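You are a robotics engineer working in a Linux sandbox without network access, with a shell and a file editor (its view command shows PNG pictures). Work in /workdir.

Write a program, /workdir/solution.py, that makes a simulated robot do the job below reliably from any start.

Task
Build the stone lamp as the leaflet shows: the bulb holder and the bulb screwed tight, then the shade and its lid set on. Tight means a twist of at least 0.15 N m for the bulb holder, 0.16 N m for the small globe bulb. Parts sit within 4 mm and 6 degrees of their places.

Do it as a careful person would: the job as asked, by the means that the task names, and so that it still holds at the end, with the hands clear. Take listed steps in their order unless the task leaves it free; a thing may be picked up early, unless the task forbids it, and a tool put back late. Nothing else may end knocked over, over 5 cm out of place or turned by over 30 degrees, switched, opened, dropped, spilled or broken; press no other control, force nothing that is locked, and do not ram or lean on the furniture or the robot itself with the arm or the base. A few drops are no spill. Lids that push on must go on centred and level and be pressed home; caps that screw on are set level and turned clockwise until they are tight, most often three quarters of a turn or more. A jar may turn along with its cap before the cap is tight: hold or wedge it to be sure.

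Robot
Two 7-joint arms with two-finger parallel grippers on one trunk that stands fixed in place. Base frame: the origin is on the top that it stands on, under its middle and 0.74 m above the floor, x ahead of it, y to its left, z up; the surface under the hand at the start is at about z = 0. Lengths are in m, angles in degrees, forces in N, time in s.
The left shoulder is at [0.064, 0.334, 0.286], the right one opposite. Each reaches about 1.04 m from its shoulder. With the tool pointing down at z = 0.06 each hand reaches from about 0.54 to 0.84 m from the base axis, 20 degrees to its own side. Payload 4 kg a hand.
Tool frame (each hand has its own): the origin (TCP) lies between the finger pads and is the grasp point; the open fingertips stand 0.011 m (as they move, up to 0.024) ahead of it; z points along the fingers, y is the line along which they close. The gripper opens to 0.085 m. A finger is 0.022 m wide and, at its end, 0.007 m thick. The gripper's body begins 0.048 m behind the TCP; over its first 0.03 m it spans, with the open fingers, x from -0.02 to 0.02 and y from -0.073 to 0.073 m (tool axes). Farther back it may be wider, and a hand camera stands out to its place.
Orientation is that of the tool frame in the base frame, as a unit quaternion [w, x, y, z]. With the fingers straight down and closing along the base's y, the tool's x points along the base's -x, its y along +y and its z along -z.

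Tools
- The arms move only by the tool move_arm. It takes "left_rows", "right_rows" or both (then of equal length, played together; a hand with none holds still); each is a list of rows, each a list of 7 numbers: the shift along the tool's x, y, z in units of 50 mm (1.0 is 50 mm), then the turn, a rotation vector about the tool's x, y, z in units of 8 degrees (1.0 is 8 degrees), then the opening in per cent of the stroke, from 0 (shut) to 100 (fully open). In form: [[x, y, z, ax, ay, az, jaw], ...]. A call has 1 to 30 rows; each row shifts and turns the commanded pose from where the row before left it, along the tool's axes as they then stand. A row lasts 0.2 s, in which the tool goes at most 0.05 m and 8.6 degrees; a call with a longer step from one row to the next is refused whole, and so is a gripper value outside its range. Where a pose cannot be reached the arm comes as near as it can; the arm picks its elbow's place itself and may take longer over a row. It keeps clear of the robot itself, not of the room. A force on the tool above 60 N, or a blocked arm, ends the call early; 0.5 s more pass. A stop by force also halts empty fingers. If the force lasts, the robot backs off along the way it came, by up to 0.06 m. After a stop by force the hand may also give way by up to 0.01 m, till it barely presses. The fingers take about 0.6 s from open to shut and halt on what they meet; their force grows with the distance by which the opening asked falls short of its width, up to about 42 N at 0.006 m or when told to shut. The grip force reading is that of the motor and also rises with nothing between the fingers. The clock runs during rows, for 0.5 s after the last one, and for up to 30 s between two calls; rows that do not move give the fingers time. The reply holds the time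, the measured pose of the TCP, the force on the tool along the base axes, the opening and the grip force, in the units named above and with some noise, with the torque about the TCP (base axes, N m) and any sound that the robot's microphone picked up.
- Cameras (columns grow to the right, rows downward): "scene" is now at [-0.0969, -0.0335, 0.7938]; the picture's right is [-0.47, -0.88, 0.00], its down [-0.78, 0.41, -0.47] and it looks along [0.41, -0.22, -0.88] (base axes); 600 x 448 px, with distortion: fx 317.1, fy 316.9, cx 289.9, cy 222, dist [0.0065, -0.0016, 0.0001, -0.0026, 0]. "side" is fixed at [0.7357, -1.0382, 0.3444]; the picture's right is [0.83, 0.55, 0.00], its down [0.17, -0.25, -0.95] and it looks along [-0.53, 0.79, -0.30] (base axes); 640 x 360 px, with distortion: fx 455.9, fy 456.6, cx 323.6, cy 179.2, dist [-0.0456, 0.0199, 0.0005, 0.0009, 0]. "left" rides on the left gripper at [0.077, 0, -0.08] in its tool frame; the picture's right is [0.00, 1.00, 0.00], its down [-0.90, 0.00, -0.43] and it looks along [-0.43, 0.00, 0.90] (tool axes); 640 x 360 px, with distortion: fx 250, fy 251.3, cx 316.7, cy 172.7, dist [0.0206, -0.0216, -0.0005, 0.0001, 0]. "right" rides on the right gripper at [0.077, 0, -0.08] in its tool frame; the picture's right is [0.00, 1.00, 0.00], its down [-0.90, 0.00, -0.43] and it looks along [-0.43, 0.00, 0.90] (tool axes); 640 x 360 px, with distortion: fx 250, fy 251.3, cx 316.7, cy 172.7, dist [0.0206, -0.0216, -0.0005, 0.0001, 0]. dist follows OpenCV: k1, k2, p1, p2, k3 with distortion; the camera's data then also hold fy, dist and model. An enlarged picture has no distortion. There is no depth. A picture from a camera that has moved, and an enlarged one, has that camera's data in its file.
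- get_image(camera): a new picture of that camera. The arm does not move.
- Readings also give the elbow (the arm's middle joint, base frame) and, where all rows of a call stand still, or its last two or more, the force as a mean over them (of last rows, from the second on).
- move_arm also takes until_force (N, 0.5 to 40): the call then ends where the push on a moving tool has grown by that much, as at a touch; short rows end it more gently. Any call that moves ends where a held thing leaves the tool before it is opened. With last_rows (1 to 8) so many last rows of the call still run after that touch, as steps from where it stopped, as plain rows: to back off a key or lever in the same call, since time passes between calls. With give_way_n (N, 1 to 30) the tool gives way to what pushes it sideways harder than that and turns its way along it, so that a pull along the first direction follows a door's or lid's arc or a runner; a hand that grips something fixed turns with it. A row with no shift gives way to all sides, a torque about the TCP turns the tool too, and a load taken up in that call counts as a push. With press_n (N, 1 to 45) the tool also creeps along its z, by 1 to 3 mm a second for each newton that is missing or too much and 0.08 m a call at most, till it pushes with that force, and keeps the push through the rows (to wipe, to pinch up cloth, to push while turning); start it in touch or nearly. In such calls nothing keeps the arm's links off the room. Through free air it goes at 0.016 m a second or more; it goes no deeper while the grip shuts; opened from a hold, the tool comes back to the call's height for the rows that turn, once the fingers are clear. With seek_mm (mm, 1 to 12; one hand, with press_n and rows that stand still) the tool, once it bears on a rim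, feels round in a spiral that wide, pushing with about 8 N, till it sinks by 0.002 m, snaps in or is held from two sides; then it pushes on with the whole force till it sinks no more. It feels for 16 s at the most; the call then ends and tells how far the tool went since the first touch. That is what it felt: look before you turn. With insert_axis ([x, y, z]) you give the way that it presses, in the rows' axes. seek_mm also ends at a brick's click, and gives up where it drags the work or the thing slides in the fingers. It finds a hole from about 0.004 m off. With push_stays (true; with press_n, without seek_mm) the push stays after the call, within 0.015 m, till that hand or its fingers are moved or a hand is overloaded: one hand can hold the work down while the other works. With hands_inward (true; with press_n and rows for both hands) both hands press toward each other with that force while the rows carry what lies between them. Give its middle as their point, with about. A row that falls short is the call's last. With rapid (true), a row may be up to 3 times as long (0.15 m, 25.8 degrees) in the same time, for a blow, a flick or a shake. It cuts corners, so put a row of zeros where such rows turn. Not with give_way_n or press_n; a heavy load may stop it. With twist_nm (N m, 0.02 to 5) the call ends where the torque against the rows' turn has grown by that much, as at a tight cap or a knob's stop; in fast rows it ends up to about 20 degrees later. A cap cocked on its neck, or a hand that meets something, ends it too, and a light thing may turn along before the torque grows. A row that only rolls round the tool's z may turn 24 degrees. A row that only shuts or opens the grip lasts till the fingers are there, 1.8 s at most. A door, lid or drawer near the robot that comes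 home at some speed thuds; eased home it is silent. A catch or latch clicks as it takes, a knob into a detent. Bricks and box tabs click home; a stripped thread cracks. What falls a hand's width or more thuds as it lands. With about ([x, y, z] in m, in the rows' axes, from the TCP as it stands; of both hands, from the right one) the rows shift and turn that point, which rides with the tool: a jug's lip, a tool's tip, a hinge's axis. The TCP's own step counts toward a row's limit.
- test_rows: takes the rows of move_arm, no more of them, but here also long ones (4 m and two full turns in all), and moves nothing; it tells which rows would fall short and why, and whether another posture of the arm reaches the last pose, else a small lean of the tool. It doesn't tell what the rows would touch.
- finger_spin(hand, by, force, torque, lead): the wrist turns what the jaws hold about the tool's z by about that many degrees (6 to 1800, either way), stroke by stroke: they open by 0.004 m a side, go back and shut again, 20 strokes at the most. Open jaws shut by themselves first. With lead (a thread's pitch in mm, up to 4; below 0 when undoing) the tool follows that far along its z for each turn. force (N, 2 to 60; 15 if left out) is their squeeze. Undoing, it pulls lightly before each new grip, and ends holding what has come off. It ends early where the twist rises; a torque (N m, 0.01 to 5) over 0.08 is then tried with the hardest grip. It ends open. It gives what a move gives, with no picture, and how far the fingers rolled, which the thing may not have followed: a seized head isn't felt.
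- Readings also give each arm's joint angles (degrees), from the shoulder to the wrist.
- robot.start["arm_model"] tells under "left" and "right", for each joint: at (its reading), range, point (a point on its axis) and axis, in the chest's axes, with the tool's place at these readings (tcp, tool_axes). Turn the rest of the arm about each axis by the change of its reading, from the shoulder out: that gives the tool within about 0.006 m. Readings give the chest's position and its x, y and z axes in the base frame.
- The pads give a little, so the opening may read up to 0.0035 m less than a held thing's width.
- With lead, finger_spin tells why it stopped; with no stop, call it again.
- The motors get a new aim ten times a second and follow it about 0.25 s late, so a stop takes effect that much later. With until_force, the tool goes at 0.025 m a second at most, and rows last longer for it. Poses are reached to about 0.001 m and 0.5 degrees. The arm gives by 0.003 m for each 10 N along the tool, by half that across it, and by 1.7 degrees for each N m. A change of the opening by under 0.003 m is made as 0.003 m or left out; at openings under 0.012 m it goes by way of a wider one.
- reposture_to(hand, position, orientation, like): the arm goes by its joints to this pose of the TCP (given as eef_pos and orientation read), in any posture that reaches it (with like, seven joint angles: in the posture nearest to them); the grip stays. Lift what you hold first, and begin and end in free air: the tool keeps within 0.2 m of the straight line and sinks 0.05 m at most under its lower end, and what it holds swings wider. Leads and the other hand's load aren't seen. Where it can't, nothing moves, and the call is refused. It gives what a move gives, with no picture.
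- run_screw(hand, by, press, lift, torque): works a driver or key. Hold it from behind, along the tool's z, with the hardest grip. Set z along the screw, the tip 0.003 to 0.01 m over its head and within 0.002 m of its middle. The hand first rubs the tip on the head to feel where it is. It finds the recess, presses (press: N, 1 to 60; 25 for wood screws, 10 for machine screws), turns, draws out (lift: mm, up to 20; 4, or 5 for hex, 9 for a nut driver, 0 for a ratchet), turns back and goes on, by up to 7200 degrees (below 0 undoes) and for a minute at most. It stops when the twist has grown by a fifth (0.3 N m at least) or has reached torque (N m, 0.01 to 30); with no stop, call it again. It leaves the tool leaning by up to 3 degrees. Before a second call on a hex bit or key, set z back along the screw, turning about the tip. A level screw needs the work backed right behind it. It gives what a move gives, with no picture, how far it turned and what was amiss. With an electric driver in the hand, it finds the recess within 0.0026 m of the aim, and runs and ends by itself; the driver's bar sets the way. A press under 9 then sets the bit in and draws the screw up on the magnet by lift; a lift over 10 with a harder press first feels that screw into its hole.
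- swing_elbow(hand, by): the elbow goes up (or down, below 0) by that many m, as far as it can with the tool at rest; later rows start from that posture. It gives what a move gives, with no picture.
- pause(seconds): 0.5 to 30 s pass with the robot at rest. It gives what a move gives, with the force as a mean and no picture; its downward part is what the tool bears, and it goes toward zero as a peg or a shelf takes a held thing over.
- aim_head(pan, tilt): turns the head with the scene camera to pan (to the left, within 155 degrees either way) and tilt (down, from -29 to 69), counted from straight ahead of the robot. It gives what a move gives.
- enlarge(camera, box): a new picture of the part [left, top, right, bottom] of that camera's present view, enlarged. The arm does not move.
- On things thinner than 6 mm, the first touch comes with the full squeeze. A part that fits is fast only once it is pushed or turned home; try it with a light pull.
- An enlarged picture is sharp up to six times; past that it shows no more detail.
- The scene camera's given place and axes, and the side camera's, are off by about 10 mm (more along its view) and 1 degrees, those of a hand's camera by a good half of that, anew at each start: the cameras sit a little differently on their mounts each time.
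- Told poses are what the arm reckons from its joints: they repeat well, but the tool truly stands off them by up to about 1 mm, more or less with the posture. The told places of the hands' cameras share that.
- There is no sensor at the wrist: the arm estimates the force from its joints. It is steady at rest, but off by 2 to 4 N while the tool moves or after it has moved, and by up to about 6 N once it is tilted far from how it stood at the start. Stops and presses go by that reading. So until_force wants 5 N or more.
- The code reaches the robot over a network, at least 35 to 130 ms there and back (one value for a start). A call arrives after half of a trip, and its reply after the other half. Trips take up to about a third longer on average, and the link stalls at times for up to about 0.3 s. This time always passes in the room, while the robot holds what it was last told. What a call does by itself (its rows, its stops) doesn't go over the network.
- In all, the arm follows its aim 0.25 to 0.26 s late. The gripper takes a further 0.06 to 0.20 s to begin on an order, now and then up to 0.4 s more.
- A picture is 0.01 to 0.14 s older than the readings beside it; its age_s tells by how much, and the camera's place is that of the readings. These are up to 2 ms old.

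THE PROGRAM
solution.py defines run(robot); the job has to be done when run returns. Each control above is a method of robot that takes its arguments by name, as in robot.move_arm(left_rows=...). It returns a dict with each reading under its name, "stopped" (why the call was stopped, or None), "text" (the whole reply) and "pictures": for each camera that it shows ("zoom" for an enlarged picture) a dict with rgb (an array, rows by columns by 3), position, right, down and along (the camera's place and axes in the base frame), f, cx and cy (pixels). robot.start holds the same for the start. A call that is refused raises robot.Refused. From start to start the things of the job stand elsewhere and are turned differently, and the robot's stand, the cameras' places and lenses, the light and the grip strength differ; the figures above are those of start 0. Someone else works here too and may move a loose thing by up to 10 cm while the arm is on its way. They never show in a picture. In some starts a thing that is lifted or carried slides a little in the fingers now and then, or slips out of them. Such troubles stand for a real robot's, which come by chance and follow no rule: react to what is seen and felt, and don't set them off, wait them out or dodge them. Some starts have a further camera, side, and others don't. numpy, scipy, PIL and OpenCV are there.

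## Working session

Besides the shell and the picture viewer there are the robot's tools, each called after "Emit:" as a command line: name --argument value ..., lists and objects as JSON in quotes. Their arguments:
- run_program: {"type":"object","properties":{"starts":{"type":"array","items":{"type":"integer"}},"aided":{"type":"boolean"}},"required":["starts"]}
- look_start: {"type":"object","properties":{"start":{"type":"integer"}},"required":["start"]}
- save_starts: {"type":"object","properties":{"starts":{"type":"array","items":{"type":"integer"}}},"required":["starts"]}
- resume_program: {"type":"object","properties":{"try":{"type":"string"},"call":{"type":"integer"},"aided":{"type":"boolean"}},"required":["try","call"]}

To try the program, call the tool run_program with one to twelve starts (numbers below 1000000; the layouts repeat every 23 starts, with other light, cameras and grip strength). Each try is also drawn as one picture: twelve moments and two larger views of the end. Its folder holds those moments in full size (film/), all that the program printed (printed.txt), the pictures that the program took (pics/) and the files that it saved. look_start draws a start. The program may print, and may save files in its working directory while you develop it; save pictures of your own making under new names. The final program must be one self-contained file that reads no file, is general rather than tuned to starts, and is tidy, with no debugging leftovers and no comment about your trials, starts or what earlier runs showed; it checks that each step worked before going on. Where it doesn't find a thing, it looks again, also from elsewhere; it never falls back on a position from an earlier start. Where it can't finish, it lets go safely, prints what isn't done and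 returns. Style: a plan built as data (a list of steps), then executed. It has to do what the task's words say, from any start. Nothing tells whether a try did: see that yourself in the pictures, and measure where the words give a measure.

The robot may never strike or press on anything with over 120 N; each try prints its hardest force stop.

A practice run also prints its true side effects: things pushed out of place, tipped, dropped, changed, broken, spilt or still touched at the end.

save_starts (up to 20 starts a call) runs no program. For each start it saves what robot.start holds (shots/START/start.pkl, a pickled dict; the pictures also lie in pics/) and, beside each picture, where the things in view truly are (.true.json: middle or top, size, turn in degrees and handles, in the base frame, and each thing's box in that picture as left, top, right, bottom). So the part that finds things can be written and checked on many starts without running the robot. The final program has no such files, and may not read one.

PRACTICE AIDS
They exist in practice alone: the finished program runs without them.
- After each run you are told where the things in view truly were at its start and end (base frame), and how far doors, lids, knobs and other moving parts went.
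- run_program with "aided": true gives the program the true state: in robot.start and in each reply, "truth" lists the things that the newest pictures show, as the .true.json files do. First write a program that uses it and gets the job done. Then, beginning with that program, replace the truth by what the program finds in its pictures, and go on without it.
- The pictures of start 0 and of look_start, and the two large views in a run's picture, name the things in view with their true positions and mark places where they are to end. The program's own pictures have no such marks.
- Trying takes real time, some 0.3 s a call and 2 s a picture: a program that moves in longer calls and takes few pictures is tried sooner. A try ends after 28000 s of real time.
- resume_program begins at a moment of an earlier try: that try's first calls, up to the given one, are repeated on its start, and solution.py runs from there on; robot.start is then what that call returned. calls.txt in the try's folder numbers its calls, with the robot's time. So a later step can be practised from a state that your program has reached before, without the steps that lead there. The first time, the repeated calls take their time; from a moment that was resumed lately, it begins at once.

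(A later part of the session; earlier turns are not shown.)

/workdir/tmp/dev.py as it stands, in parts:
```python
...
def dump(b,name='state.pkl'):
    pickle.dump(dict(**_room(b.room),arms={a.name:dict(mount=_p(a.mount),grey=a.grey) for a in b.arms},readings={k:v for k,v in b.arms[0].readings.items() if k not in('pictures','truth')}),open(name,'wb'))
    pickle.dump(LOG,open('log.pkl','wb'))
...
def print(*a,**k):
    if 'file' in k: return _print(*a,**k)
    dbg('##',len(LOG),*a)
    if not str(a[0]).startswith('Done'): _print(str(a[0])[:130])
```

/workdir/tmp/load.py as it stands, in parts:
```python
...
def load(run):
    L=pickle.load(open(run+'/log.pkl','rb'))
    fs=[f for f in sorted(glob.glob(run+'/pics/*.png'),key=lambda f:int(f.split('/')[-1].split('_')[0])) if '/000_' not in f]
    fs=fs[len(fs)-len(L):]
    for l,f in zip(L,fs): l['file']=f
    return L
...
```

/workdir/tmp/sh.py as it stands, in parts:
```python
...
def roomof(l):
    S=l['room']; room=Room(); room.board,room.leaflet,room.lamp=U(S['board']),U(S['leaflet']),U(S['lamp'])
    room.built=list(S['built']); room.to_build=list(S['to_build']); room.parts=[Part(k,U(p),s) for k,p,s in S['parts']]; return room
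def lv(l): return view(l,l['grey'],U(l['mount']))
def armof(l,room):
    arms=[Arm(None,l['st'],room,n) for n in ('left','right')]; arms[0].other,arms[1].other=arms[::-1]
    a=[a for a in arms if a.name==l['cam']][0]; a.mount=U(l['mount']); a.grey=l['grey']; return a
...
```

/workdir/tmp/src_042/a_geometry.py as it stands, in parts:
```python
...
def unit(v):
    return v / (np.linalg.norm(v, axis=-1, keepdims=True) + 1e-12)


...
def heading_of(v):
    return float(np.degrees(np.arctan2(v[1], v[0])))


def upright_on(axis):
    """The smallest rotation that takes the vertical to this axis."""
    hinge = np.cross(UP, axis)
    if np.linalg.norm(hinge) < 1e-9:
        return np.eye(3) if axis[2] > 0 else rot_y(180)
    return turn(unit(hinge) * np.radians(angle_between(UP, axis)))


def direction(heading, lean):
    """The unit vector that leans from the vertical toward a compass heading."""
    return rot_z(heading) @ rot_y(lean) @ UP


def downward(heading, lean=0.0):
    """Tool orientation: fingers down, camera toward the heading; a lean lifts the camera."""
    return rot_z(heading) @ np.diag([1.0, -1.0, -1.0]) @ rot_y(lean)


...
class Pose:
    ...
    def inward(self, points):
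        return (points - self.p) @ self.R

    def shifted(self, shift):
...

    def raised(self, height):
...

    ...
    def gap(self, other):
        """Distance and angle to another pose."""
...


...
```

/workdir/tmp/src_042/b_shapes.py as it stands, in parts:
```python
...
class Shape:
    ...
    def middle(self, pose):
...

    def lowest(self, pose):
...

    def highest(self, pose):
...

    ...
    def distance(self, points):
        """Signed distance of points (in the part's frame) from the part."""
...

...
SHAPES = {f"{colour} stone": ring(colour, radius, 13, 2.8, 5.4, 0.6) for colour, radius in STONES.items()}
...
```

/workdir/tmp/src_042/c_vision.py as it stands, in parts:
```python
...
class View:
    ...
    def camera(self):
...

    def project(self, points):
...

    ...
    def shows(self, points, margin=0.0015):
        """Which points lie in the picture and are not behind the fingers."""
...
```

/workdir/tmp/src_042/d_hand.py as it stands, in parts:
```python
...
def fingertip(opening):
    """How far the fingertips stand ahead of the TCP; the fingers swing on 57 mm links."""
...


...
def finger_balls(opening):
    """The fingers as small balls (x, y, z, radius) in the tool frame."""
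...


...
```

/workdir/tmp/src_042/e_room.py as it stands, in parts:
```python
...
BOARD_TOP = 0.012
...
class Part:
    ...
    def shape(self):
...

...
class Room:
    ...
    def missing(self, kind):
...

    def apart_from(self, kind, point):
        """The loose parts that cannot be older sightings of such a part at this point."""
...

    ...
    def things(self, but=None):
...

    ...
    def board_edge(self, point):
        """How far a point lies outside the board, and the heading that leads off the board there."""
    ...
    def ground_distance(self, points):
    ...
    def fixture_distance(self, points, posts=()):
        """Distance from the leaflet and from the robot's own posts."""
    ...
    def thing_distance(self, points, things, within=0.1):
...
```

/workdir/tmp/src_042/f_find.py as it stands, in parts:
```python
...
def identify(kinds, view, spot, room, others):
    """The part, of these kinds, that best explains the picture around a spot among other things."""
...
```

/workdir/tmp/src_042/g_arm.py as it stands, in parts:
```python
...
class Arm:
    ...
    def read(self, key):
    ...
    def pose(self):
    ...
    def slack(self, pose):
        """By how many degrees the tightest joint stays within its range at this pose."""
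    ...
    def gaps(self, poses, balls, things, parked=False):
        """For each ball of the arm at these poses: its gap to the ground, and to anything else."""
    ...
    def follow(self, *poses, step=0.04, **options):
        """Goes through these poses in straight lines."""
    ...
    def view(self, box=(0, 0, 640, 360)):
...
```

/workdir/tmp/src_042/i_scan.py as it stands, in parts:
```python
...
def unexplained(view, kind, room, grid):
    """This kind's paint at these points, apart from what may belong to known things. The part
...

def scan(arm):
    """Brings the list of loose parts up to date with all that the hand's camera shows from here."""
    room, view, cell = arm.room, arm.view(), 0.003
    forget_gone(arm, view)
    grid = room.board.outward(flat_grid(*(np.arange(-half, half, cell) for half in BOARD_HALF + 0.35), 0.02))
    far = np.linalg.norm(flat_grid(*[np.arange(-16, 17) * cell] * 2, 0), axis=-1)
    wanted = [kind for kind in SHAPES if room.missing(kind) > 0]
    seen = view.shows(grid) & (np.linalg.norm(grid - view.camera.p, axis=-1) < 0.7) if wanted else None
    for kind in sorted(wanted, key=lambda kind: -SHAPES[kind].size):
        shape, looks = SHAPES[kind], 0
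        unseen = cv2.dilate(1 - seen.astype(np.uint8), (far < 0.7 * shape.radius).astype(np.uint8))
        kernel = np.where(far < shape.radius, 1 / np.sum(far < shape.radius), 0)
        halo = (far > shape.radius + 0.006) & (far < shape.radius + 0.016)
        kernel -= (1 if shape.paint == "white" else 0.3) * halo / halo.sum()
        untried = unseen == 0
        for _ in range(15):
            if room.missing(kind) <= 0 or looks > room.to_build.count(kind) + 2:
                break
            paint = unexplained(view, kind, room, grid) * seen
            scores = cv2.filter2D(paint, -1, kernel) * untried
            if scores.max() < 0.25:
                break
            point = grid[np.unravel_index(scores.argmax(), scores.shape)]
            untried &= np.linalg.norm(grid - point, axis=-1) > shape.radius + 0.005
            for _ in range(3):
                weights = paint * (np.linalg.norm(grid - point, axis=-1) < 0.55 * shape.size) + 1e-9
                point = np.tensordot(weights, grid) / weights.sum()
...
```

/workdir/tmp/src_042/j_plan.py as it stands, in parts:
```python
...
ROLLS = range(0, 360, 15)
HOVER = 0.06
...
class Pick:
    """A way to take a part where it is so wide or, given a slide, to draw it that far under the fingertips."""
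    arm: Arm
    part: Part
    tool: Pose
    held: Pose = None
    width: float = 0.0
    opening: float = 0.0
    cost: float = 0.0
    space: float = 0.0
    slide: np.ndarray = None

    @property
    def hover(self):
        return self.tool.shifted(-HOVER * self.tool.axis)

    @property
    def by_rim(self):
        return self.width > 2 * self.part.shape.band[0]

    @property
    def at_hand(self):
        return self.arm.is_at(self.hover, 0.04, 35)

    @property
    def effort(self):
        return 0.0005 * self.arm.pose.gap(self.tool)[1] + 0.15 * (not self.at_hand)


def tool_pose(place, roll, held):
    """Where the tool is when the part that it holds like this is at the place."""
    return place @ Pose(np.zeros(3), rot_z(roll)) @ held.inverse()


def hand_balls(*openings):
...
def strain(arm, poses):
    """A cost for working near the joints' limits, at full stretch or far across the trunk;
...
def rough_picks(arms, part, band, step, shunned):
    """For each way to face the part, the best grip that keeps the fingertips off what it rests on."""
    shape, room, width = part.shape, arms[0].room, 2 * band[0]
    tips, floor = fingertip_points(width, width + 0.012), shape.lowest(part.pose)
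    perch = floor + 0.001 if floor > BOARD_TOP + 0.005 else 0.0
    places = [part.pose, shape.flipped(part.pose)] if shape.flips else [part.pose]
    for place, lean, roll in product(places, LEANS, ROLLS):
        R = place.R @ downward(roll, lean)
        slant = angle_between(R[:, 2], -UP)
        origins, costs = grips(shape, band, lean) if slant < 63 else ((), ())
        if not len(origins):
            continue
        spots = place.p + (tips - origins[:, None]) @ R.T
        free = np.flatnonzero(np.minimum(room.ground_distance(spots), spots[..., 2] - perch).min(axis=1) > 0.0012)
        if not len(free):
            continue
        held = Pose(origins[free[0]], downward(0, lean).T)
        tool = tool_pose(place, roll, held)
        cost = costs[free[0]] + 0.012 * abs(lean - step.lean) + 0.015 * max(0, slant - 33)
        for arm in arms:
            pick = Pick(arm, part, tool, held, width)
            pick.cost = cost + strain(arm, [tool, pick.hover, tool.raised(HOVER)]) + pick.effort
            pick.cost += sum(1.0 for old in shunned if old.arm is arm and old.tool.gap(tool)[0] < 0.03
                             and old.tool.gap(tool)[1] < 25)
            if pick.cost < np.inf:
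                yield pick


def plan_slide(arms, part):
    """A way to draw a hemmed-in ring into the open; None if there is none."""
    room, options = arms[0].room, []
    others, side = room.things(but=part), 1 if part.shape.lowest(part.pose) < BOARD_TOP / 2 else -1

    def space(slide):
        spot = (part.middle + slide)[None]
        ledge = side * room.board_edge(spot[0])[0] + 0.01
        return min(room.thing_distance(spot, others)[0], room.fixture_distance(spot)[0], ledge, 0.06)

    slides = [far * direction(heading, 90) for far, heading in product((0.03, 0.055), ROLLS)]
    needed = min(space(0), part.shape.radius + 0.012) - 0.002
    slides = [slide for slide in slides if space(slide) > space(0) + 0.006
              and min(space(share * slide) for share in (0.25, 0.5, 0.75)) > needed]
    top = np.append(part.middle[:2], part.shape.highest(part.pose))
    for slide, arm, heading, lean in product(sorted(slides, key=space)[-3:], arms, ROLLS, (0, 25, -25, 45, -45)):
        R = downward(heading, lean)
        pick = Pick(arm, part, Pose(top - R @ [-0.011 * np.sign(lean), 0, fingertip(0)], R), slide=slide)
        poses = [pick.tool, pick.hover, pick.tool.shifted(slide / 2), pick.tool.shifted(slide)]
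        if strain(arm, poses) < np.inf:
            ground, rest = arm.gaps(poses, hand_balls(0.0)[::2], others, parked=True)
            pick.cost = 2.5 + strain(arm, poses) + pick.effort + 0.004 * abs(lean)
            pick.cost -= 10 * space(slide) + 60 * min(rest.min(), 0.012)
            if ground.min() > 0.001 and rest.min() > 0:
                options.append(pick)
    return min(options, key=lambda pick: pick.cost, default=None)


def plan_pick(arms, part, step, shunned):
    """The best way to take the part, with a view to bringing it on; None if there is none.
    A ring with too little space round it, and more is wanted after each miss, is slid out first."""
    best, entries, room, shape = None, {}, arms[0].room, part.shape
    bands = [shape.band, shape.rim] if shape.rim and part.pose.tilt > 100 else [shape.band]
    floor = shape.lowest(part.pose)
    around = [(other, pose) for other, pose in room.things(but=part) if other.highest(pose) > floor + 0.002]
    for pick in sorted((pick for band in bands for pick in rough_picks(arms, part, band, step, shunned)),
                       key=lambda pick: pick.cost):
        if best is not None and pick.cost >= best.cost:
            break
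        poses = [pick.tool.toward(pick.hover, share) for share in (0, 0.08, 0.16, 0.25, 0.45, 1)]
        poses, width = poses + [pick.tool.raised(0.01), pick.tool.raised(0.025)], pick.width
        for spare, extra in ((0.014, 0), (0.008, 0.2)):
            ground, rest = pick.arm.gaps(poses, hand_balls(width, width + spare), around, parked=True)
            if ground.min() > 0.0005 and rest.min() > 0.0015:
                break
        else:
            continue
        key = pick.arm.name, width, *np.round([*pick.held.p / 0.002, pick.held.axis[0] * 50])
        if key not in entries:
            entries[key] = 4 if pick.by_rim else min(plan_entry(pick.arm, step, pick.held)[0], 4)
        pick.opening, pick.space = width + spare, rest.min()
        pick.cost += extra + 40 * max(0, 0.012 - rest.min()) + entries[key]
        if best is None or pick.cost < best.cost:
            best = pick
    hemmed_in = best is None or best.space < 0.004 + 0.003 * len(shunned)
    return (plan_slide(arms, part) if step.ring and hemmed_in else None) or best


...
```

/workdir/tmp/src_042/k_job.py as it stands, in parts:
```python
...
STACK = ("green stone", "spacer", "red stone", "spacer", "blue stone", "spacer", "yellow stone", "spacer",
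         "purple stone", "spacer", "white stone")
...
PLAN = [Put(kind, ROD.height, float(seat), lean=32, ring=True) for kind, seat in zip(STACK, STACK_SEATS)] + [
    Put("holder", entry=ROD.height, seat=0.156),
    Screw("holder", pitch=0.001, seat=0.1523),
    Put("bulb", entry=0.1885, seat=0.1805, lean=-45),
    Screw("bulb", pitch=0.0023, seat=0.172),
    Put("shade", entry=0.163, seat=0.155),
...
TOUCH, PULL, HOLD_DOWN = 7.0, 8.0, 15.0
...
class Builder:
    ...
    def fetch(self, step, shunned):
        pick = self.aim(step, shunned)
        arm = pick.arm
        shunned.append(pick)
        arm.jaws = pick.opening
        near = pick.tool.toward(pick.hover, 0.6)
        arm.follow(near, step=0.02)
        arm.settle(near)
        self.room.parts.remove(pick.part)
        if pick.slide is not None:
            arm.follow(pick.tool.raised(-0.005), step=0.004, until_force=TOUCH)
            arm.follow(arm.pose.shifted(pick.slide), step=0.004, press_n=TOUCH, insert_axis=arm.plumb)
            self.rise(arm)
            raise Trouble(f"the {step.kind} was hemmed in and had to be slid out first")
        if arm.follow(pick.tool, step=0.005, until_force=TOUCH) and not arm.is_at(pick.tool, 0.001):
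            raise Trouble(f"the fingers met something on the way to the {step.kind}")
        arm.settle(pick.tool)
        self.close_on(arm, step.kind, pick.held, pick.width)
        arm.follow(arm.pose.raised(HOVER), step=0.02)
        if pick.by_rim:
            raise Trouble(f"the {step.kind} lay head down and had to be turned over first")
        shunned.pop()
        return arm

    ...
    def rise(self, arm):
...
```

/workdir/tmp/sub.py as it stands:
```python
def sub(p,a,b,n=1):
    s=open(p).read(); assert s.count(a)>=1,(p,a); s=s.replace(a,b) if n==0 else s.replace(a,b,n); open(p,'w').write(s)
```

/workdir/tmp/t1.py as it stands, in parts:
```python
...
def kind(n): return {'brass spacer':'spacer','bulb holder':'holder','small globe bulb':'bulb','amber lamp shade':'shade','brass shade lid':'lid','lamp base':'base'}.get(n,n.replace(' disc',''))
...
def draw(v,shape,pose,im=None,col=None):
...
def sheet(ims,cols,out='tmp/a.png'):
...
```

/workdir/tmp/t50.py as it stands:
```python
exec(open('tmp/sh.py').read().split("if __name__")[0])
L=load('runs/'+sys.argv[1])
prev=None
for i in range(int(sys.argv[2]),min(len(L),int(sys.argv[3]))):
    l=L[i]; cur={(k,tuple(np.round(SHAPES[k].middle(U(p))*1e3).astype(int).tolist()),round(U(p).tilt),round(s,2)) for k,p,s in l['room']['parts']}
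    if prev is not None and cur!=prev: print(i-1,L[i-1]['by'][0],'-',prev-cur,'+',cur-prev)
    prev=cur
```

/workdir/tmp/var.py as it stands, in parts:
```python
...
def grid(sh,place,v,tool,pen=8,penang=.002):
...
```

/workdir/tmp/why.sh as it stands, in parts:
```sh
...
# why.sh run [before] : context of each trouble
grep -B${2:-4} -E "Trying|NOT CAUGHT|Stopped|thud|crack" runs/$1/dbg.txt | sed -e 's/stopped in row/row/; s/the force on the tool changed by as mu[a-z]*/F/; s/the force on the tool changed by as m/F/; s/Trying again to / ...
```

```bash
cd /workdir && cat > tmp/t52.py <<'E'
# rebuild a stuck scene: room from the log, the part as identified in the given examine picture
exec(open('tmp/sh.py').read().split("if __name__")[0])
def stuck(run,kindname,back=1):
    L=load('runs/'+run); i=[i for i,l in enumerate(L) if l['by'][0]=='examine' and kindname in l['tag']][-back]; l=L[i]; room=roomof(l); a=armof(l,room); v=lv(l)
    T=min([t for t in things(l) if kind(t['name'])==kindname],key=lambda t:np.linalg.norm(v.project(np.array(t['centre']))-np.array(v.rgb.shape[1::-1])/2)); c=np.array(T['centre'])
    room.parts=room.apart_from(kindname,c); part=identify([kindname],v,c,room,room.things()); room.parts.append(part)
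    step=[s for s in PLAN if isinstance(s,Put)][len(room.built)]
    return L,i,room,sorted([a,a.other],key=lambda a:a.name),part,step,T
CASES=[('042_start1','lid'),('042_start3','spacer'),('042_start13','holder'),('042_start17','white stone'),('042_start82','bulb'),('040_start2','bulb'),('040_start6','bulb')]
if __name__=='__main__':
  ims=[]
  for run,k in CASES:
    L,i,room,arms,part,step,T=stuck(run,k); pickle.dump(dict(l={k:v for k,v in L[i].items()},part=(part.pose.p,part.pose.R)),open(f'tmp/stuck_{run}.pkl','wb'))
    print(run,i,k,'at',part.middle.round(3),'true',T['centre'],T['tilt'],'tilt',round(part.pose.tilt),'head',round(heading_of(part.pose.axis)),'score',round(part.score,2))
    bands=[part.shape.band]+([part.shape.rim] if part.shape.rim else [])
    P=[p for b in bands for p in rough_picks(arms,part,b,step,[])]; o=[]
    for p in P:
        g,r=p.arm.gaps([p.tool,p.hover],hand_balls(p.width,p.width+.008),room.things(but=part),parked=True); o.append((round(min(r.min(),g.min()+.001)*1e3,1),p.arm.name,round(180-p.tool.tilt),round(g.min()*1e3,1)))
    print('   rough',len(P),sorted(o)[::-1][:5]); ims.append(cv2.resize(draw(lv(L[i]),part.shape,part.pose),(400,300)))
  sheet(ims,4)
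E
python tmp/t52.py
```

```text
042_start1 216 lid at [-0.041  0.493  0.016] true [-0.04, 0.494, 0.016] 138 tilt 138 head -27 score 0.3
   rough 8 [(np.float64(2.5), 'left', 36, np.float64(1.5)), (np.float64(2.5), 'left', 36, np.float64(1.5)), (np.float64(-41.7), 'right', 48, np.float64(2.7)), (np.float64(-41.7), 'right', 48, np.float64(2.6)), (np.float64(-50.5), 'right', 30, np.float64(1.2))]
042_start3 137 spacer at [0.225 0.119 0.045] true [0.225, 0.12, 0.046] 37 tilt 37 head 116 score 0.44
   rough 70 [(np.float64(1.0), 'right', 22, np.float64(25.4)), (np.float64(-0.2), 'right', 5, np.float64(25.4)), (np.float64(-1.9), 'right', 25, np.float64(25.6)), (np.float64(-1.9), 'right', 25, np.float64(25.6)), (np.float64(-3.1), 'right', 11, np.float64(25.7))]
042_start13 154 holder at [ 0.07  -0.248  0.021] true [0.084, -0.248, 0.018] 180 tilt 127 head 179 score 0.52
   rough 42 [(np.float64(-1.9), 'right', 39, np.float64(1.9)), (np.float64(-3.5), 'right', 39, np.float64(1.9)), (np.float64(-12.1), 'right', 46, np.float64(4.3)), (np.float64(-12.1), 'right', 46, np.float64(4.3)), (np.float64(-13.5), 'left', 54, np.float64(1.9))]
042_start17 182 white stone at [ 0.215 -0.041  0.018] true [0.226, -0.036, 0.031] 90 tilt 0 head 0 score 0.0
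   rough 254 [(np.float64(2.7), 'right', 15, np.float64(1.7)), (np.float64(2.7), 'left', 15, np.float64(1.7)), (np.float64(2.5), 'right', 0, np.float64(1.5)), (np.float64(2.5), 'right', 0, np.float64(1.5)), (np.float64(2.5), 'right', 0, np.float64(1.5))]
042_start82 188 bulb at [ 0.134 -0.28   0.014] true [0.135, -0.279, 0.014] 75 tilt 73 head -95 score 0.45
   rough 15 [(np.float64(-24.3), 'left', 23, np.float64(1.6)), (np.float64(-33.2), 'left', 17, np.float64(1.5)), (np.float64(-45.0), 'left', 2, np.float64(1.9)), (np.float64(-51.7), 'left', 23, np.float64(1.6)), (np.float64(-57.8), 'left', 13, np.float64(1.5))]
040_start2 105 bulb at [0.335 0.273 0.027] true [0.335, 0.272, 0.026] 75 tilt 69 head 70 score 0.34
   rough 70 [(np.float64(1.0), 'left', 37, np.float64(5.2)), (np.float64(0.8), 'right', 47, np.float64(1.7)), (np.float64(0.8), 'right', 47, np.float64(1.7)), (np.float64(0.8), 'left', 47, np.float64(1.7)), (np.float64(0.8), 'left', 47, np.float64(1.7))]
040_start6 99 bulb at [-0.114  0.271  0.015] true [-0.116, 0.272, 0.014] 75 tilt 78 head 38 score 0.34
   rough 21 [(np.float64(-10.5), 'right', 21, np.float64(1.5)), (np.float64(-10.5), 'right', 21, np.float64(1.5)), (np.float64(-28.9), 'right', 27, np.float64(1.9)), (np.float64(-39.0), 'right', 18, np.float64(5.7)), (np.float64(-39.0), 'right', 18, np.float64(5.7))]
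```

View /workdir/tmp/a.png

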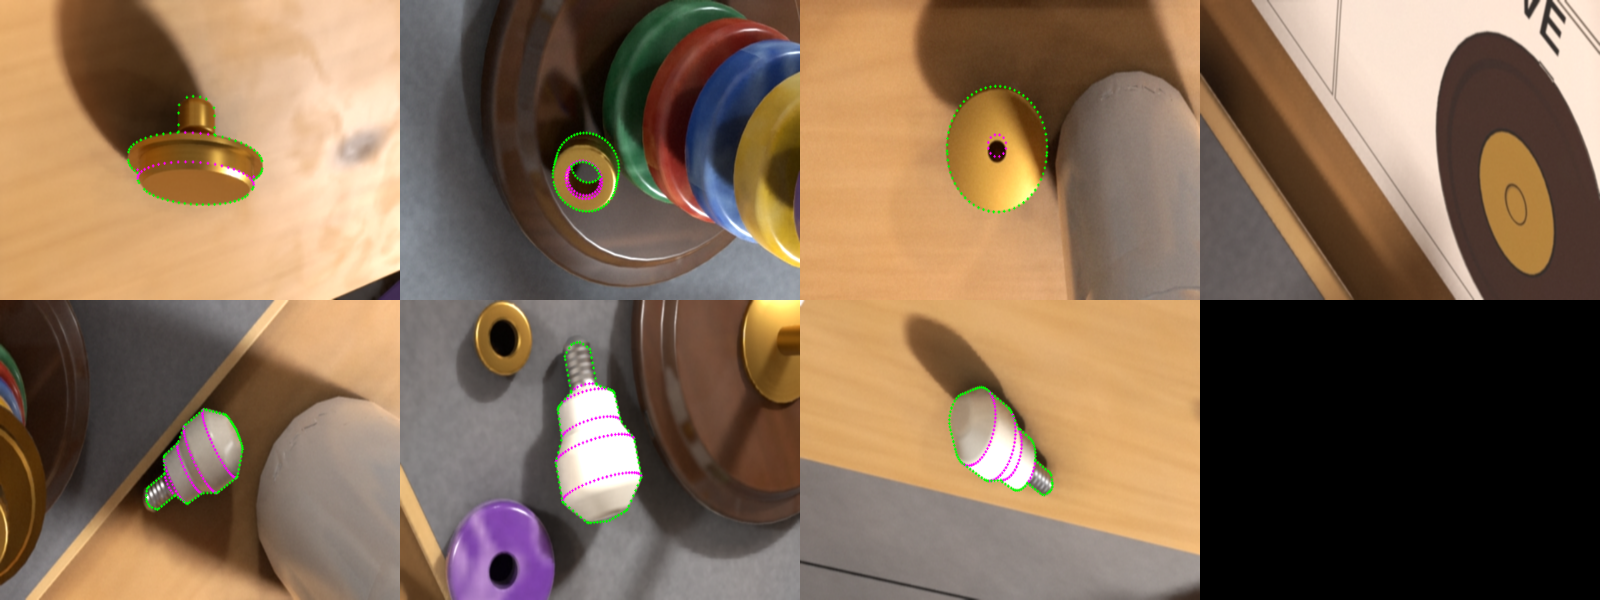

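```bash
cd /workdir && grep -A30 "TEST drop over lamp r=46" runs/042_start17/dbg.txt | cut -c1-170 | sed -e 's/stopped in row/row/; s/the force on the tool changed by as mu[a-z]*/F/'; python tmp/t50.py 042_start17 118 183 | cut -c1-200
```

```text
## 125 Trying again to put the white stone on: TEST drop over lamp r=46.
## 131 Trying again to put the white stone on: no hand can get at the white stone.
10 white stone right SLIDE [-21.2, 21.2, 0.0] pic 135 at [439.8, 334.7, 19.4] slant 45
## 136 Trying again to put the white stone on: the white stone was hemmed in and had to be slid out first.
10 white stone left SLIDE [-0.0, -55.0, 0.0] pic 152 at [434.8, 90.7, 19.4] slant 45
## 153 Trying again to put the white stone on: the white stone was hemmed in and had to be slid out first.
10 white stone left SLIDE [-14.2, -53.1, 0.0] pic 159 at [435.0, 106.1, 19.4] slant 45
## 160 Trying again to put the white stone on: the white stone was hemmed in and had to be slid out first.
10 white stone right SLIDE [-15.0, 26.0, 0.0] pic 168 at [436.9, 211.3, 19.4] slant 45
## 169 Trying again to put the white stone on: the white stone was hemmed in and had to be slid out first.
10 white stone left SLIDE [-14.2, -53.1, 0.0] pic 178 at [435.1, 106.0, 19.4] slant 45
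## 179 Trying again to put the white stone on: the white stone was hemmed in and had to be slid out first.
## 183 Stopped put the white stone on: it did not work in several attempts
122 examine - {('white stone', (218, 334, 19), 0, 0.51)} + set()
128 examine - set() + {('white stone', (445, 68, 19), 89, 0.38)}
130 examine - {('white stone', (445, 68, 19), 89, 0.38)} + set()
133 examine - set() + {('white stone', (440, 327, 19), 88, 0.4)}
135 examine - {('white stone', (440, 327, 19), 88, 0.4)} + set()
142 examine - {('bulb', (220, -63, 26), 75, 0.34)} + {('bulb', (450, 455, 21), 105, 0.29)}
143 examine - {('bulb', (450, 455, 21), 105, 0.29)} + {('bulb', (219, -70, 26), 76, 0.29)}
150 examine - set() + {('white stone', (434, 81, 19), 74, 0.28)}
152 examine - {('white stone', (434, 81, 19), 74, 0.28)} + set()
157 examine - set() + {('white stone', (434, 92, 19), 74, 0.3)}
159 examine - {('white stone', (434, 92, 19), 74, 0.3)} + set()
166 examine - set() + {('white stone', (436, 209, 19), 74, 0.44)}
168 examine - {('white stone', (436, 209, 19), 74, 0.44)} + set()
171 examine - {('bulb', (219, -70, 26), 76, 0.29)} + {('bulb', (450, 455, 21), 105, 0.22)}
172 examine - {('bulb', (450, 455, 21), 105, 0.22)} + {('bulb', (219, -70, 26), 75, 0.31)}
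176 examine - set() + {('white stone', (434, 91, 19), 74, 0.3)}
178 examine - {('white stone', (434, 91, 19), 74, 0.3)} + set()
```

```bash
cd /workdir && python tmp/sh.py 042_start17 4 125r 128 133 150 166 142 143 132r
```

```text
(no output)
```

View /workdir/tmp/a.png

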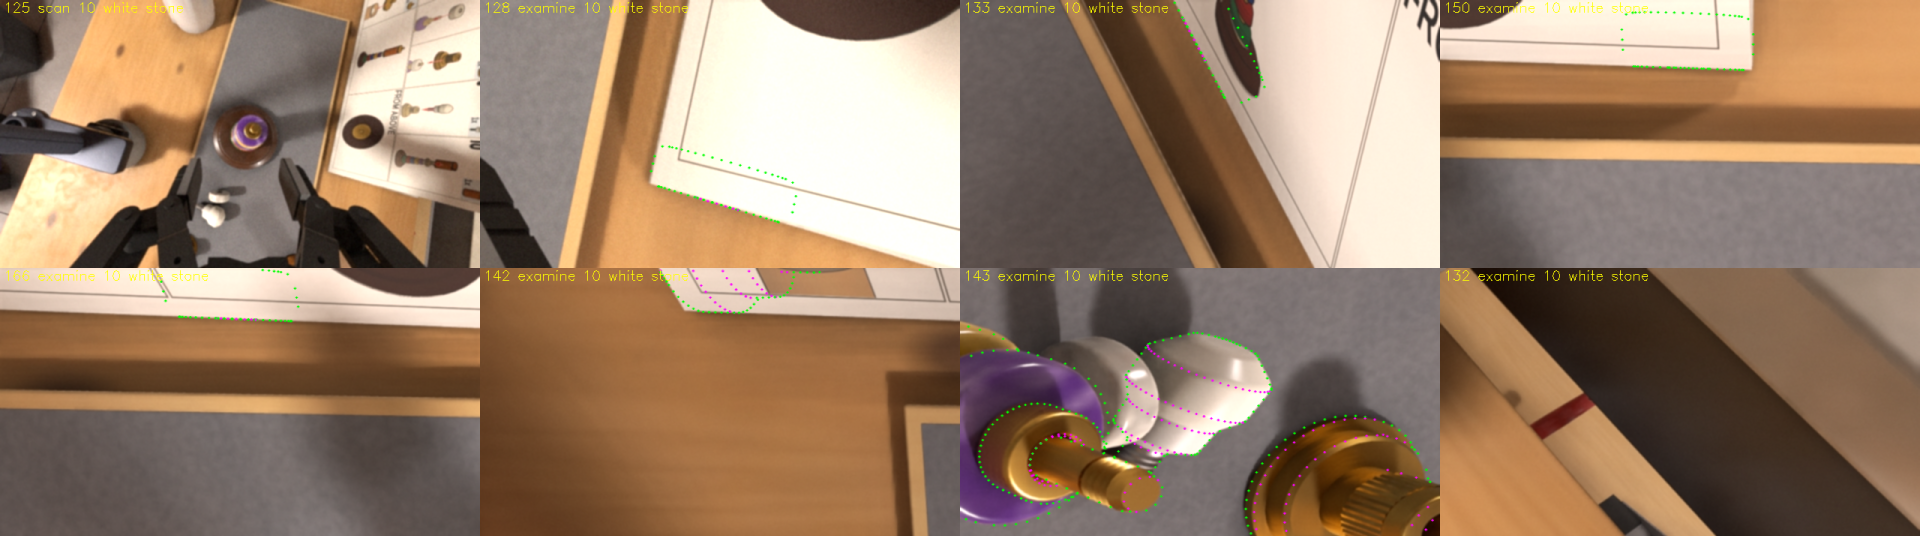

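```bash
cd /workdir && cat > tmp/e1.py <<'E'
exec(open('tmp/sub.py').read())
s=open('src/j_plan.py').read()
a=s.index('def plan_slide('); b=s.index('def plan_pick(')
s=s[:a]+'''def useful_slides(arms, part):
    """Ways to slide a part over its floor, with what it gains in space and reach; the best first."""
    room = arms[0].room
    others, side = room.things(but=part), 1 if part.shape.lowest(part.pose) < BOARD_TOP / 2 else -1

    def space(spot):
        ledge = side * room.board_edge(spot)[0] + 0.01
        return min(room.thing_distance(spot[None], others)[0], room.fixture_distance(spot), ledge, 0.06)

    def worth(spot):
        from_shoulders = min(np.linalg.norm((spot - arm.shoulder)[:2]) for arm in arms)
        return space(spot) + 0.2 * (min(from_shoulders, 0.2) + min(spot[0], 0.1))

    needed = min(space(part.middle), part.shape.radius + 0.012) - 0.002
    slides = [far * direction(heading, 90) for far, heading in product((0.03, 0.055), ROLLS)]
    gains = [(worth(part.middle + slide) - worth(part.middle), slide) for slide in slides
             if min(space(part.middle + share * slide) for share in (0.25, 0.5, 0.75)) > needed]
    return sorted((gain for gain in gains if gain[0] > 0.006), key=lambda gain: -gain[0])


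def behind(part, slide, R):
    """The tool pose with the shut fingers just over the part's floor, ready to push it along."""
    balls = finger_balls(0.0)[::3, :3] @ R.T
    spots = np.append(part.middle[:2], part.shape.lowest(part.pose) + 0.003 - balls[:, 2].min())
    spots = spots - np.arange(0.015, 0.09, 0.002)[:, None] * unit(slide)
    gaps = part.shape.distance(part.pose.inward(spots[:, None] + balls)).min(axis=1)
    return Pose(spots[np.argmax(gaps > 0.003)], R)


def plan_slide(arms, part, shunned):
    """A way to get a hemmed-in part into the open: a ring is drawn under the fingertips, or else
    it is pushed like any other part. None if there is no way."""
    room, slides, options = arms[0].room, useful_slides([arms[0], arms[0].other], part), []
    top = np.append(part.middle[:2], part.shape.highest(part.pose))
    ways = [(*way, True) for way in slides[:3] if part.kind in STACK] + [(*way, False) for way in slides]
    for (gain, slide, drawn), arm, heading, lean in product(ways, arms, ROLLS, (0, 25, -25, 45, -45)):
        R = downward(heading, lean)
        if arm.slack(Pose(top, R)) > 0:
            pick = Pick(arm, part, Pose(top - R @ [-0.011 * np.sign(lean), 0, fingertip(0)], R), slide=slide, drawn=drawn)
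            pick.cost = 2.1 - 10 * gain + 0.004 * abs(lean) + (part.pose.tilt / 90 if drawn else 0.4) + pick.effort
            options.append(pick)
    best = None
    for pick in sorted(options, key=lambda pick: pick.cost):
        if best is not None and pick.cost >= best.cost:
            break
        if not pick.drawn:
            pick.tool = behind(part, pick.slide, pick.tool.R)
        poses = [pick.tool, pick.hover, pick.tool.shifted(pick.slide / 2), pick.tool.shifted(pick.slide)]
        pick.cost += strain(pick.arm, poses) + pick.likeness(shunned)
        if pick.cost < (np.inf if best is None else best.cost):
            ground, rest = pick.arm.gaps(poses, hand_balls(0.0)[::2], room.things(but=part), parked=True)
            pick.cost += 60 * max(0, 0.008 - rest.min())
            if ground.min() > 0.001 and rest.min() > 0 and (best is None or pick.cost < best.cost):
                best = pick
    return best


'''+s[b:]
open('src/j_plan.py','w').write(s)
sub('src/j_plan.py','''    """A way to take a part where it is so wide or, given a slide, to draw it that far under the fingertips."""''','''    """A way to take a part where it is so wide or, given a slide, to draw or push it that far."""''')
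sub('src/j_plan.py','''    slide: np.ndarray = None
''','''    slide: np.ndarray = None
    drawn: bool = False
''')
sub('src/j_plan.py','''        return 0.0005 * self.arm.pose.gap(self.tool)[1] + 0.15 * (not self.at_hand)
''','''        return 0.0005 * self.arm.pose.gap(self.tool)[1] + 0.15 * (not self.at_hand)

    def likeness(self, picks):
        """How many of these picks are much like this one."""
        gaps = [old.tool.gap(self.tool) for old in picks if old.arm is self.arm]
        return sum(far < 0.03 and swing < 25 for far, swing in gaps)
''')
sub('src/j_plan.py','''            pick.cost = cost + strain(arm, [tool, pick.hover, tool.raised(HOVER)]) + pick.effort
            pick.cost += sum(1.0 for old in shunned if old.arm is arm and old.tool.gap(tool)[0] < 0.03
                             and old.tool.gap(tool)[1] < 25)
''','''            pick.cost = cost + strain(arm, [tool, pick.hover, tool.raised(HOVER)])
            pick.cost += pick.effort + pick.likeness(shunned)
''')
sub('src/j_plan.py','''    A ring with too little space round it, and more is wanted after each miss, is slid out first."""''','''    A part out of reach, or a ring with too little space round it (more is wanted after each
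    miss), is slid out first."""''')
sub('src/j_plan.py','''    hemmed_in = best is None or best.space < 0.004 + 0.003 * len(shunned)
    return (plan_slide(arms, part) if step.ring and hemmed_in else None) or best
''','''    hemmed_in = best is None or step.ring and best.space < 0.004 + 0.003 * len(shunned)
    return (plan_slide(arms, part, shunned) if hemmed_in else None) or best
''')
sub('src/k_job.py','''        if pick.slide is not None:
            arm.follow(pick.tool.raised(-0.005), step=0.004, until_force=TOUCH)
            arm.follow(arm.pose.shifted(pick.slide), step=0.004, press_n=TOUCH, insert_axis=arm.plumb)
            self.rise(arm)
''','''        if pick.slide is not None:
            arm.follow(pick.tool.raised(-0.005 * pick.drawn), step=0.004, until_force=TOUCH)
            feel = {"press_n": TOUCH, "insert_axis": arm.plumb} if pick.drawn else {"until_force": TOUCH}
            arm.follow(arm.pose.shifted(pick.slide), step=0.004, **feel)
            self.rise(arm)
''')
sub('src/i_scan.py','''def scan(arm):''','''def off_fixtures(view, room, grid):
    """Which of these points do not show against the foot of the leaflet or of the robot."""
    eye = view.camera.p
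    on_table = eye + (grid - eye) * eye[2] / (eye[2] - grid[..., 2:])
    return np.minimum(room.fixture_distance(grid), room.fixture_distance(on_table)) > 0.006


def scan(arm):''')
sub('src/i_scan.py','''    wanted = [kind for kind in SHAPES if room.missing(kind) > 0]
    seen = view.shows(grid) & (np.linalg.norm(grid - view.camera.p, axis=-1) < 0.7) if wanted else None
''','''    wanted = [kind for kind in SHAPES if room.missing(kind) > 0]
    if not wanted:
        return view
    seen = view.shows(grid) & (np.linalg.norm(grid - view.camera.p, axis=-1) < 0.7)
    bare = seen & off_fixtures(view, room, grid)
''')
sub('src/i_scan.py','unexplained(view, kind, room, grid) * seen','unexplained(view, kind, room, grid) * bare')
E
python tmp/e1.py; cat > tmp/t53.py <<'E'
exec(open('tmp/t52.py').read().split("if __name__")[0])
for run,k in CASES:
    S=pickle.load(open(f'tmp/stuck_{run}.pkl','rb')); l=S['l']; room=roomof(l); a=armof(l,room); part=Part(k,U(S['part']),.5)
    if k=='white stone': part=Part(k,Pose(np.array([.226,-.0425,.031]),upright_on(np.array([0,1.,0]))),.5)
    room.parts=room.apart_from(k,part.middle)+[part]; step=[s for s in PLAN if isinstance(s,Put)][len(room.built)]; arms=[a,a.other]
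    t=time.time(); p=plan_pick(arms,part,step,[])
    print(run,k,len(useful_slides(arms,part)),p and (p.arm.name,p.slide is not None and (p.slide*1e3).round(),p.drawn,round(p.cost,2),round(180-p.tool.tilt),((p.tool.p-part.middle)*1e3).round()),round(time.time()-t))
E
python tmp/t53.py
```

```text
Traceback (most recent call last):
  File "/workdir/tmp/t53.py", line 1, in <module>
    exec(open('tmp/t52.py').read().split("if __name__")[0])
    ~~~~^^^^^^^^^^^^^^^^^^^^^^^^^^^^^^^^^^^^^^^^^^^^^^^^^^^
  File "<string>", line 2
    exec(open('tmp/sh.py').read().split("
                                        ^
SyntaxError: unterminated string literal (detected at line 2)
```

```bash
cd /workdir && sed -i "1s/.*/exec(open('tmp\/t52.py').read().rsplit('if __name__',1)[0])/" tmp/t53.py && python tmp/t53.py
```

```text
042_start1 lid 5 ('left', False, False, np.float64(7.07), 36, array([-1.,  9., 20.])) 1
042_start3 spacer 19 None 39
042_start13 holder 25 ('left', array([-48.,  27.,   0.]), False, np.float64(2.87), 25, array([ 44., -25.,   7.])) 20
042_start17 white stone 21 ('right', False, False, np.float64(1.23), 21, array([ 4., -4., 14.])) 3
042_start82 bulb 7 None 8
040_start2 bulb 1 ('left', array([ 0., 55.,  0.]), False, np.float64(3.03), 25, array([  0., -43.,  13.])) 8
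040_start6 bulb 0 None 2
```

```bash
cd /workdir && cat > tmp/t54.py <<'E'
exec(open('tmp/t52.py').read().rsplit('if __name__',1)[0])
for run,k in [CASES[1],CASES[4]]:
    S=pickle.load(open(f'tmp/stuck_{run}.pkl','rb')); l=S['l']; room=roomof(l); a=armof(l,room); part=Part(k,U(S['part']),.5)
    room.parts=room.apart_from(k,part.middle)+[part]; arms=[a,a.other]; o=[]
    print(run,'lowest',part.shape.lowest(part.pose),[ (round(g*1e3),round(heading_of(s)),round(np.linalg.norm(s)*1e3)) for g,s in useful_slides(arms,part)])
    for (g,s),arm,h,lean in product(useful_slides(arms,part)[::2],arms,range(0,360,30),(0,15,-15,25,-25,45,-45)):
        R=downward(h,lean); T=behind(part,s,R); poses=[T,T.shifted(-HOVER*T.axis),T.shifted(s)]
        if strain(arm,poses)<np.inf:
            B=hand_balls(0.)[::2]; gr,re=arm.gaps(poses,B,room.things(but=part),parked=True); j=re.argmin(); n=len(B)+6
            fx=arm.gaps(poses,B,[],parked=True)[1].min()
            o.append((round(re.min()*1e3,1),round(fx*1e3),round(gr.min()*1e3,1),arm.name,round(heading_of(s)),h,lean,int(j//n),(B[j%n]*1e3).round().tolist() if j%n<len(B) else 'arm'))
    for x in sorted(o,key=lambda x:-x[0])[:6]: print('  ',*x)
E
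python tmp/t54.py
```

```text
042_start3 lowest 0.03500004348677433 [(32, 120, 55), (32, 135, 55), (31, 105, 55), (28, 90, 55), (26, 150, 55), (24, 75, 55), (21, 165, 55), (19, 60, 55), (19, 180, 55), (14, -165, 55), (12, 45, 55), (9, 120, 30), (9, 135, 30), (9, -150, 55), (9, 105, 30), (9, 150, 30), (8, 90, 30), (8, 30, 55), (7, 165, 30)]
   -4.6 16 24.7 right 45 330 25 0 [11.0, -7.0, 24.0, 0.0]
   -5.0 41 24.7 right 180 90 -25 0 [-5.0, 0.0, 17.0, 0.0]
   -5.0 16 24.7 right 45 150 -25 2 [-19.0, -44.0, -24.0, 2.0]
   -5.2 49 25.2 right 45 300 15 0 [19.0, -22.0, -24.0, 2.0]
   -5.9 49 23.8 left 165 60 -45 0 [2.0, 0.0, 17.0, 0.0]
   -6.4 49 26.0 left 45 90 0 0 [-19.0, 22.0, -30.0, 2.0]
042_start82 lowest -1.1719240230596145e-05 [(31, 120, 55), (21, 135, 55), (20, 105, 55), (16, 120, 30), (13, 135, 30), (10, 105, 30), (8, 90, 55)]
   -0.3 18 -11.2 right 135 330 -45 2 [20.0, -62.0, -36.0, 3.0]
   -0.6 23 -10.3 left 135 0 -25 1 [0.0, -73.0, -88.0, 3.0]
   -4.3 6 -9.8 left 135 0 -15 2 [62.0, -47.0, -159.0, 3.0]
   -6.2 20 -11.2 right 135 0 -45 2 [20.0, -73.0, -88.0, 3.0]
   -7.6 4 -3.2 left 105 0 -15 2 [85.0, -47.0, -159.0, 3.0]
   -7.8 3 -9.8 left 120 0 -15 2 [85.0, -47.0, -159.0, 3.0]
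```

```bash
cd /workdir && cat > tmp/e1.py <<'E'
exec(open('tmp/sub.py').read())
sub('src/j_plan.py','''    """The tool pose with the shut fingers just over the part's floor, ready to push it along."""
    balls = finger_balls(0.0)[::3, :3] @ R.T
    spots = np.append(part.middle[:2], part.shape.lowest(part.pose) + 0.003 - balls[:, 2].min())
''','''    """The tool pose with the shut fingers low behind the part, ready to push it along."""
    balls, floor = finger_balls(0.0)[::3, :3] @ R.T, part.shape.lowest(part.pose)
    spots = np.append(part.middle[:2], floor + min(part.middle[2] - floor, 0.015) - balls[:, 2].min())
''')
s=open('src/j_plan.py').read()
a=s.index('        free = np.flatnonzero(np.minimum(room.ground'); b=s.index('def useful_slides(')
s=s[:a]+'''        free = np.flatnonzero(np.minimum(room.ground_distance(spots), spots[..., 2] - perch).min(axis=1) > 0.0012)
        aside = origins[free, 0] - origins[free[:1], 0]
        for arm, k in product(arms, [*free[:1], *free[aside > 0.004][:1], *free[aside < -0.004][:1]]):
            held = Pose(origins[k], downward(0, lean).T)
            pick = Pick(arm, part, tool_pose(place, roll, held), held, width)
            pick.cost = costs[k] + (k != free[0]) + 0.012 * abs(lean - step.lean) + 0.015 * max(0, slant - 33)
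            pick.cost += strain(arm, [pick.tool, pick.hover, pick.tool.raised(HOVER)])
            if pick.cost < np.inf:
                pick.cost += pick.effort + pick.likeness(shunned)
                yield pick


'''+s[b:]
open('src/j_plan.py','w').write(s)
sub('src/j_plan.py','''    """For each way to face the part, the best grip that keeps the fingertips off what it rests on."""''','''    """For each way to face the part, the best grip that keeps the fingertips off what it rests on
    and, as a last resort, one nearer to either edge of the pads."""''')
E
python tmp/e1.py; sed -n '/^def rough_picks/,/^def useful/p' src/j_plan.py; python tmp/t53.py
```

```text
def rough_picks(arms, part, band, step, shunned):
    """For each way to face the part, the best grip that keeps the fingertips off what it rests on
    and, as a last resort, one nearer to either edge of the pads."""
    shape, room, width = part.shape, arms[0].room, 2 * band[0]
    tips, floor = fingertip_points(width, width + 0.012), shape.lowest(part.pose)
    perch = floor + 0.001 if floor > BOARD_TOP + 0.005 else 0.0
    places = [part.pose, shape.flipped(part.pose)] if shape.flips else [part.pose]
    for place, lean, roll in product(places, LEANS, ROLLS):
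        R = place.R @ downward(roll, lean)
        slant = angle_between(R[:, 2], -UP)
        origins, costs = grips(shape, band, lean) if slant < 63 else ((), ())
        if not len(origins):
            continue
        spots = place.p + (tips - origins[:, None]) @ R.T
        free = np.flatnonzero(np.minimum(room.ground_distance(spots), spots[..., 2] - perch).min(axis=1) > 0.0012)
        aside = origins[free, 0] - origins[free[:1], 0]
        for arm, k in product(arms, [*free[:1], *free[aside > 0.004][:1], *free[aside < -0.004][:1]]):
            held = Pose(origins[k], downward(0, lean).T)
            pick = Pick(arm, part, tool_pose(place, roll, held), held, width)
            pick.cost = costs[k] + (k != free[0]) + 0.012 * abs(lean - step.lean) + 0.015 * max(0, slant - 33)
            pick.cost += strain(arm, [pick.tool, pick.hover, pick.tool.raised(HOVER)])
            if pick.cost < np.inf:
                pick.cost += pick.effort + pick.likeness(shunned)
                yield pick


def useful_slides(arms, part):
042_start1 lid 5 ('left', False, False, np.float64(7.07), 36, array([-1.,  9., 20.])) 2
042_start3 spacer 19 ('right', False, False, np.float64(2.71), 22, array([-6., 12., 20.])) 42
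042_start13 holder 25 ('left', array([-53.,  14.,   0.]), False, np.float64(2.83), 25, array([ 42., -11.,  19.])) 24
042_start17 white stone 21 ('right', False, False, np.float64(1.23), 21, array([ 4., -4., 14.])) 4
042_start82 bulb 7 ('right', array([-8., 29.,  0.]), False, np.float64(2.99), 45, array([ 13., -47.,  23.])) 9
040_start2 bulb 1 ('right', array([ 0., 55.,  0.]), False, np.float64(2.68), 25, array([  0., -33.,  25.])) 16
040_start6 bulb 0 None 5
```

```bash
cd /workdir && cat tmp/res.py; echo; head -c 600 tmp/restore.py; echo; tail -n 25 tmp/restore.py | cut -c1-200; for s in 1 3 13 17 82; do grep -m2 -B1 "no hand" runs/042_start$s/dbg.txt | cut -c1-120 | head -2; done
```

```text
# res.py run picindex  -> tmp/restore.py ; prints the call number of that picture
import sys,pickle,base64; sys.path.insert(0,'tmp')
from load import load
run='runs/'+sys.argv[1]; L=load(run); i=int(sys.argv[2]); l=L[i]; S=pickle.load(open(run+'/state.pkl','rb'))
d=dict(room=l['room'],arms=S['arms'],held=l['held'],cam=l['cam'])
open('tmp/restore.py','w').write(f'''
import base64
def restore(robot):
    d=pickle.loads(base64.b64decode({base64.b64encode(pickle.dumps(d))!r})); U=lambda x:None if x is None else Pose(*x)
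    st=robot.start; st['pictures']={{n:dict(f=250.,cx=316.7,cy=172.7) for n in('left','right')}}; st['pictures'].update({repr({k:{q:v[q] for q in('f','cx','cy')} for k,v in ((c,__import__('json').load(open(f'{run}/pics/000_{c}.json'))) for c in ('left','right'))})})
    b=Builder(robot); room=b.room; S=d['room']
    room.board,room.leaflet,room.lamp=U(S['board']),U(S['leaflet']),U(S['lamp']); room.built=S['built']; room.to_build=S['to_build']; room.parts=[Part(k,U(p),s) for k,p,s in S['parts']]
    for a in b.arms:
        a.mount=U(d['arms'][a.name]['mount']); a.grey=d['arms'][a.name]['grey']; a.jaws=min(STROKE,a.opening)
        if a.name==d['cam']:
            b.busy=a
            if d['held']: a.held=Part(d['held'][0],U(d['held'][1])); a.jaws=0
    return b
''')
print('call',[x.split()[0] for x in open(run+'/calls.txt') if x.split()[-1]=='enlarge'][i],l['tag'],l['by'])


import base64
def restore(robot):
    d=pickle.loads(base64.b64decode(b'gASVAwkAAAAAAAB9lCiMBHJvb22UfZQojAVib2FyZJSMFm51bXB5Ll9jb3JlLm11bHRpYXJyYXmUjAxfcmVjb25zdHJ1Y3SUk5SMBW51bXB5lIwHbmRhcnJheZSTlEsAhZRDAWKUh5RSlChLAUsDhZRoB4wFZHR5cGWUk5SMAmY4lImIh5RSlChLA4wBPJROTk5K/////0r/////SwB0lGKJQxi9rYqK4F7YP5uudeQzN8M/AAAAAAAAAACUdJRiaAZoCUsAhZRoC4eUUpQoSwFLA0sDhpRoE4lDSP/h3dP+/+8/1dJ3wghTUT8AAAAAAAAAANXSd8IIU1G//+Hd0/7/7z8AAAAAAAAAAAAAAAAAAAAAAAAAAAAAAAAAAAAAAADwP5R0lGKGlIwHbGVhZmxldJRoBmgJSwCFlGgLh5RSlChLAUsDhZRoE4lDGC5QODGlJOE/0Cp9h/JR1D8AAAAAAAAAAJR0lGJoBmgJSwCFlGgLh5RSlChLAUsDSwOGlGgTiUNI4cFUnOr

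import base64
def restore(robot):
    d=pickle.loads(base64.b64decode(b'gASVAwkAAAAAAAB9lCiMBHJvb22UfZQojAVib2FyZJSMFm51bXB5Ll9jb3JlLm11bHRpYXJyYXmUjAxfcmVjb25zdHJ1Y3SUk5SMBW51bXB5lIwHbmRhcnJheZSTlEsAhZRDAWKUh5RSlChLAUsDhZRoB4wFZHR5cG
    st=robot.start; st['pictures']={n:dict(f=250.,cx=316.7,cy=172.7) for n in('left','right')}; st['pictures'].update({'left': {'f': 250.0, 'cx': 316.7, 'cy': 172.7}, 'right': {'f': 250.0, 'cx': 316.7
    b=Builder(robot); room=b.room; S=d['room']
    room.board,room.leaflet,room.lamp=U(S['board']),U(S['leaflet']),U(S['lamp']); room.built=S['built']; room.to_build=S['to_build']; room.parts=[Part(k,U(p),s) for k,p,s in S['parts']]
    for a in b.arms:
        a.mount=U(d['arms'][a.name]['mount']); a.grey=d['arms'][a.name]['grey']; a.jaws=min(STROKE,a.opening)
        if a.name==d['cam']:
            b.busy=a
            if d['held']: a.held=Part(d['held'][0],U(d['held'][1])); a.jaws=0
    return b
## 199 Trying again to put the lid on: it is not on the lamp.
## 199 Trying again to put the lid on: no hand can get at the lid.
## 127 Trying again to put the spacer on: it is not on the lamp.
## 127 Trying again to put the spacer on: no hand can get at the spacer.
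## 143 Trying again to put the holder on: it is not on the lamp.
## 143 Trying again to put the holder on: no hand can get at the holder.
## 125 Trying again to put the white stone on: TEST drop over lamp r=46.
## 131 Trying again to put the white stone on: no hand can get at the white stone.
## 176 Trying again to put the bulb on: it is not on the lamp.
## 176 Trying again to put the bulb on: no hand can get at the bulb.
```

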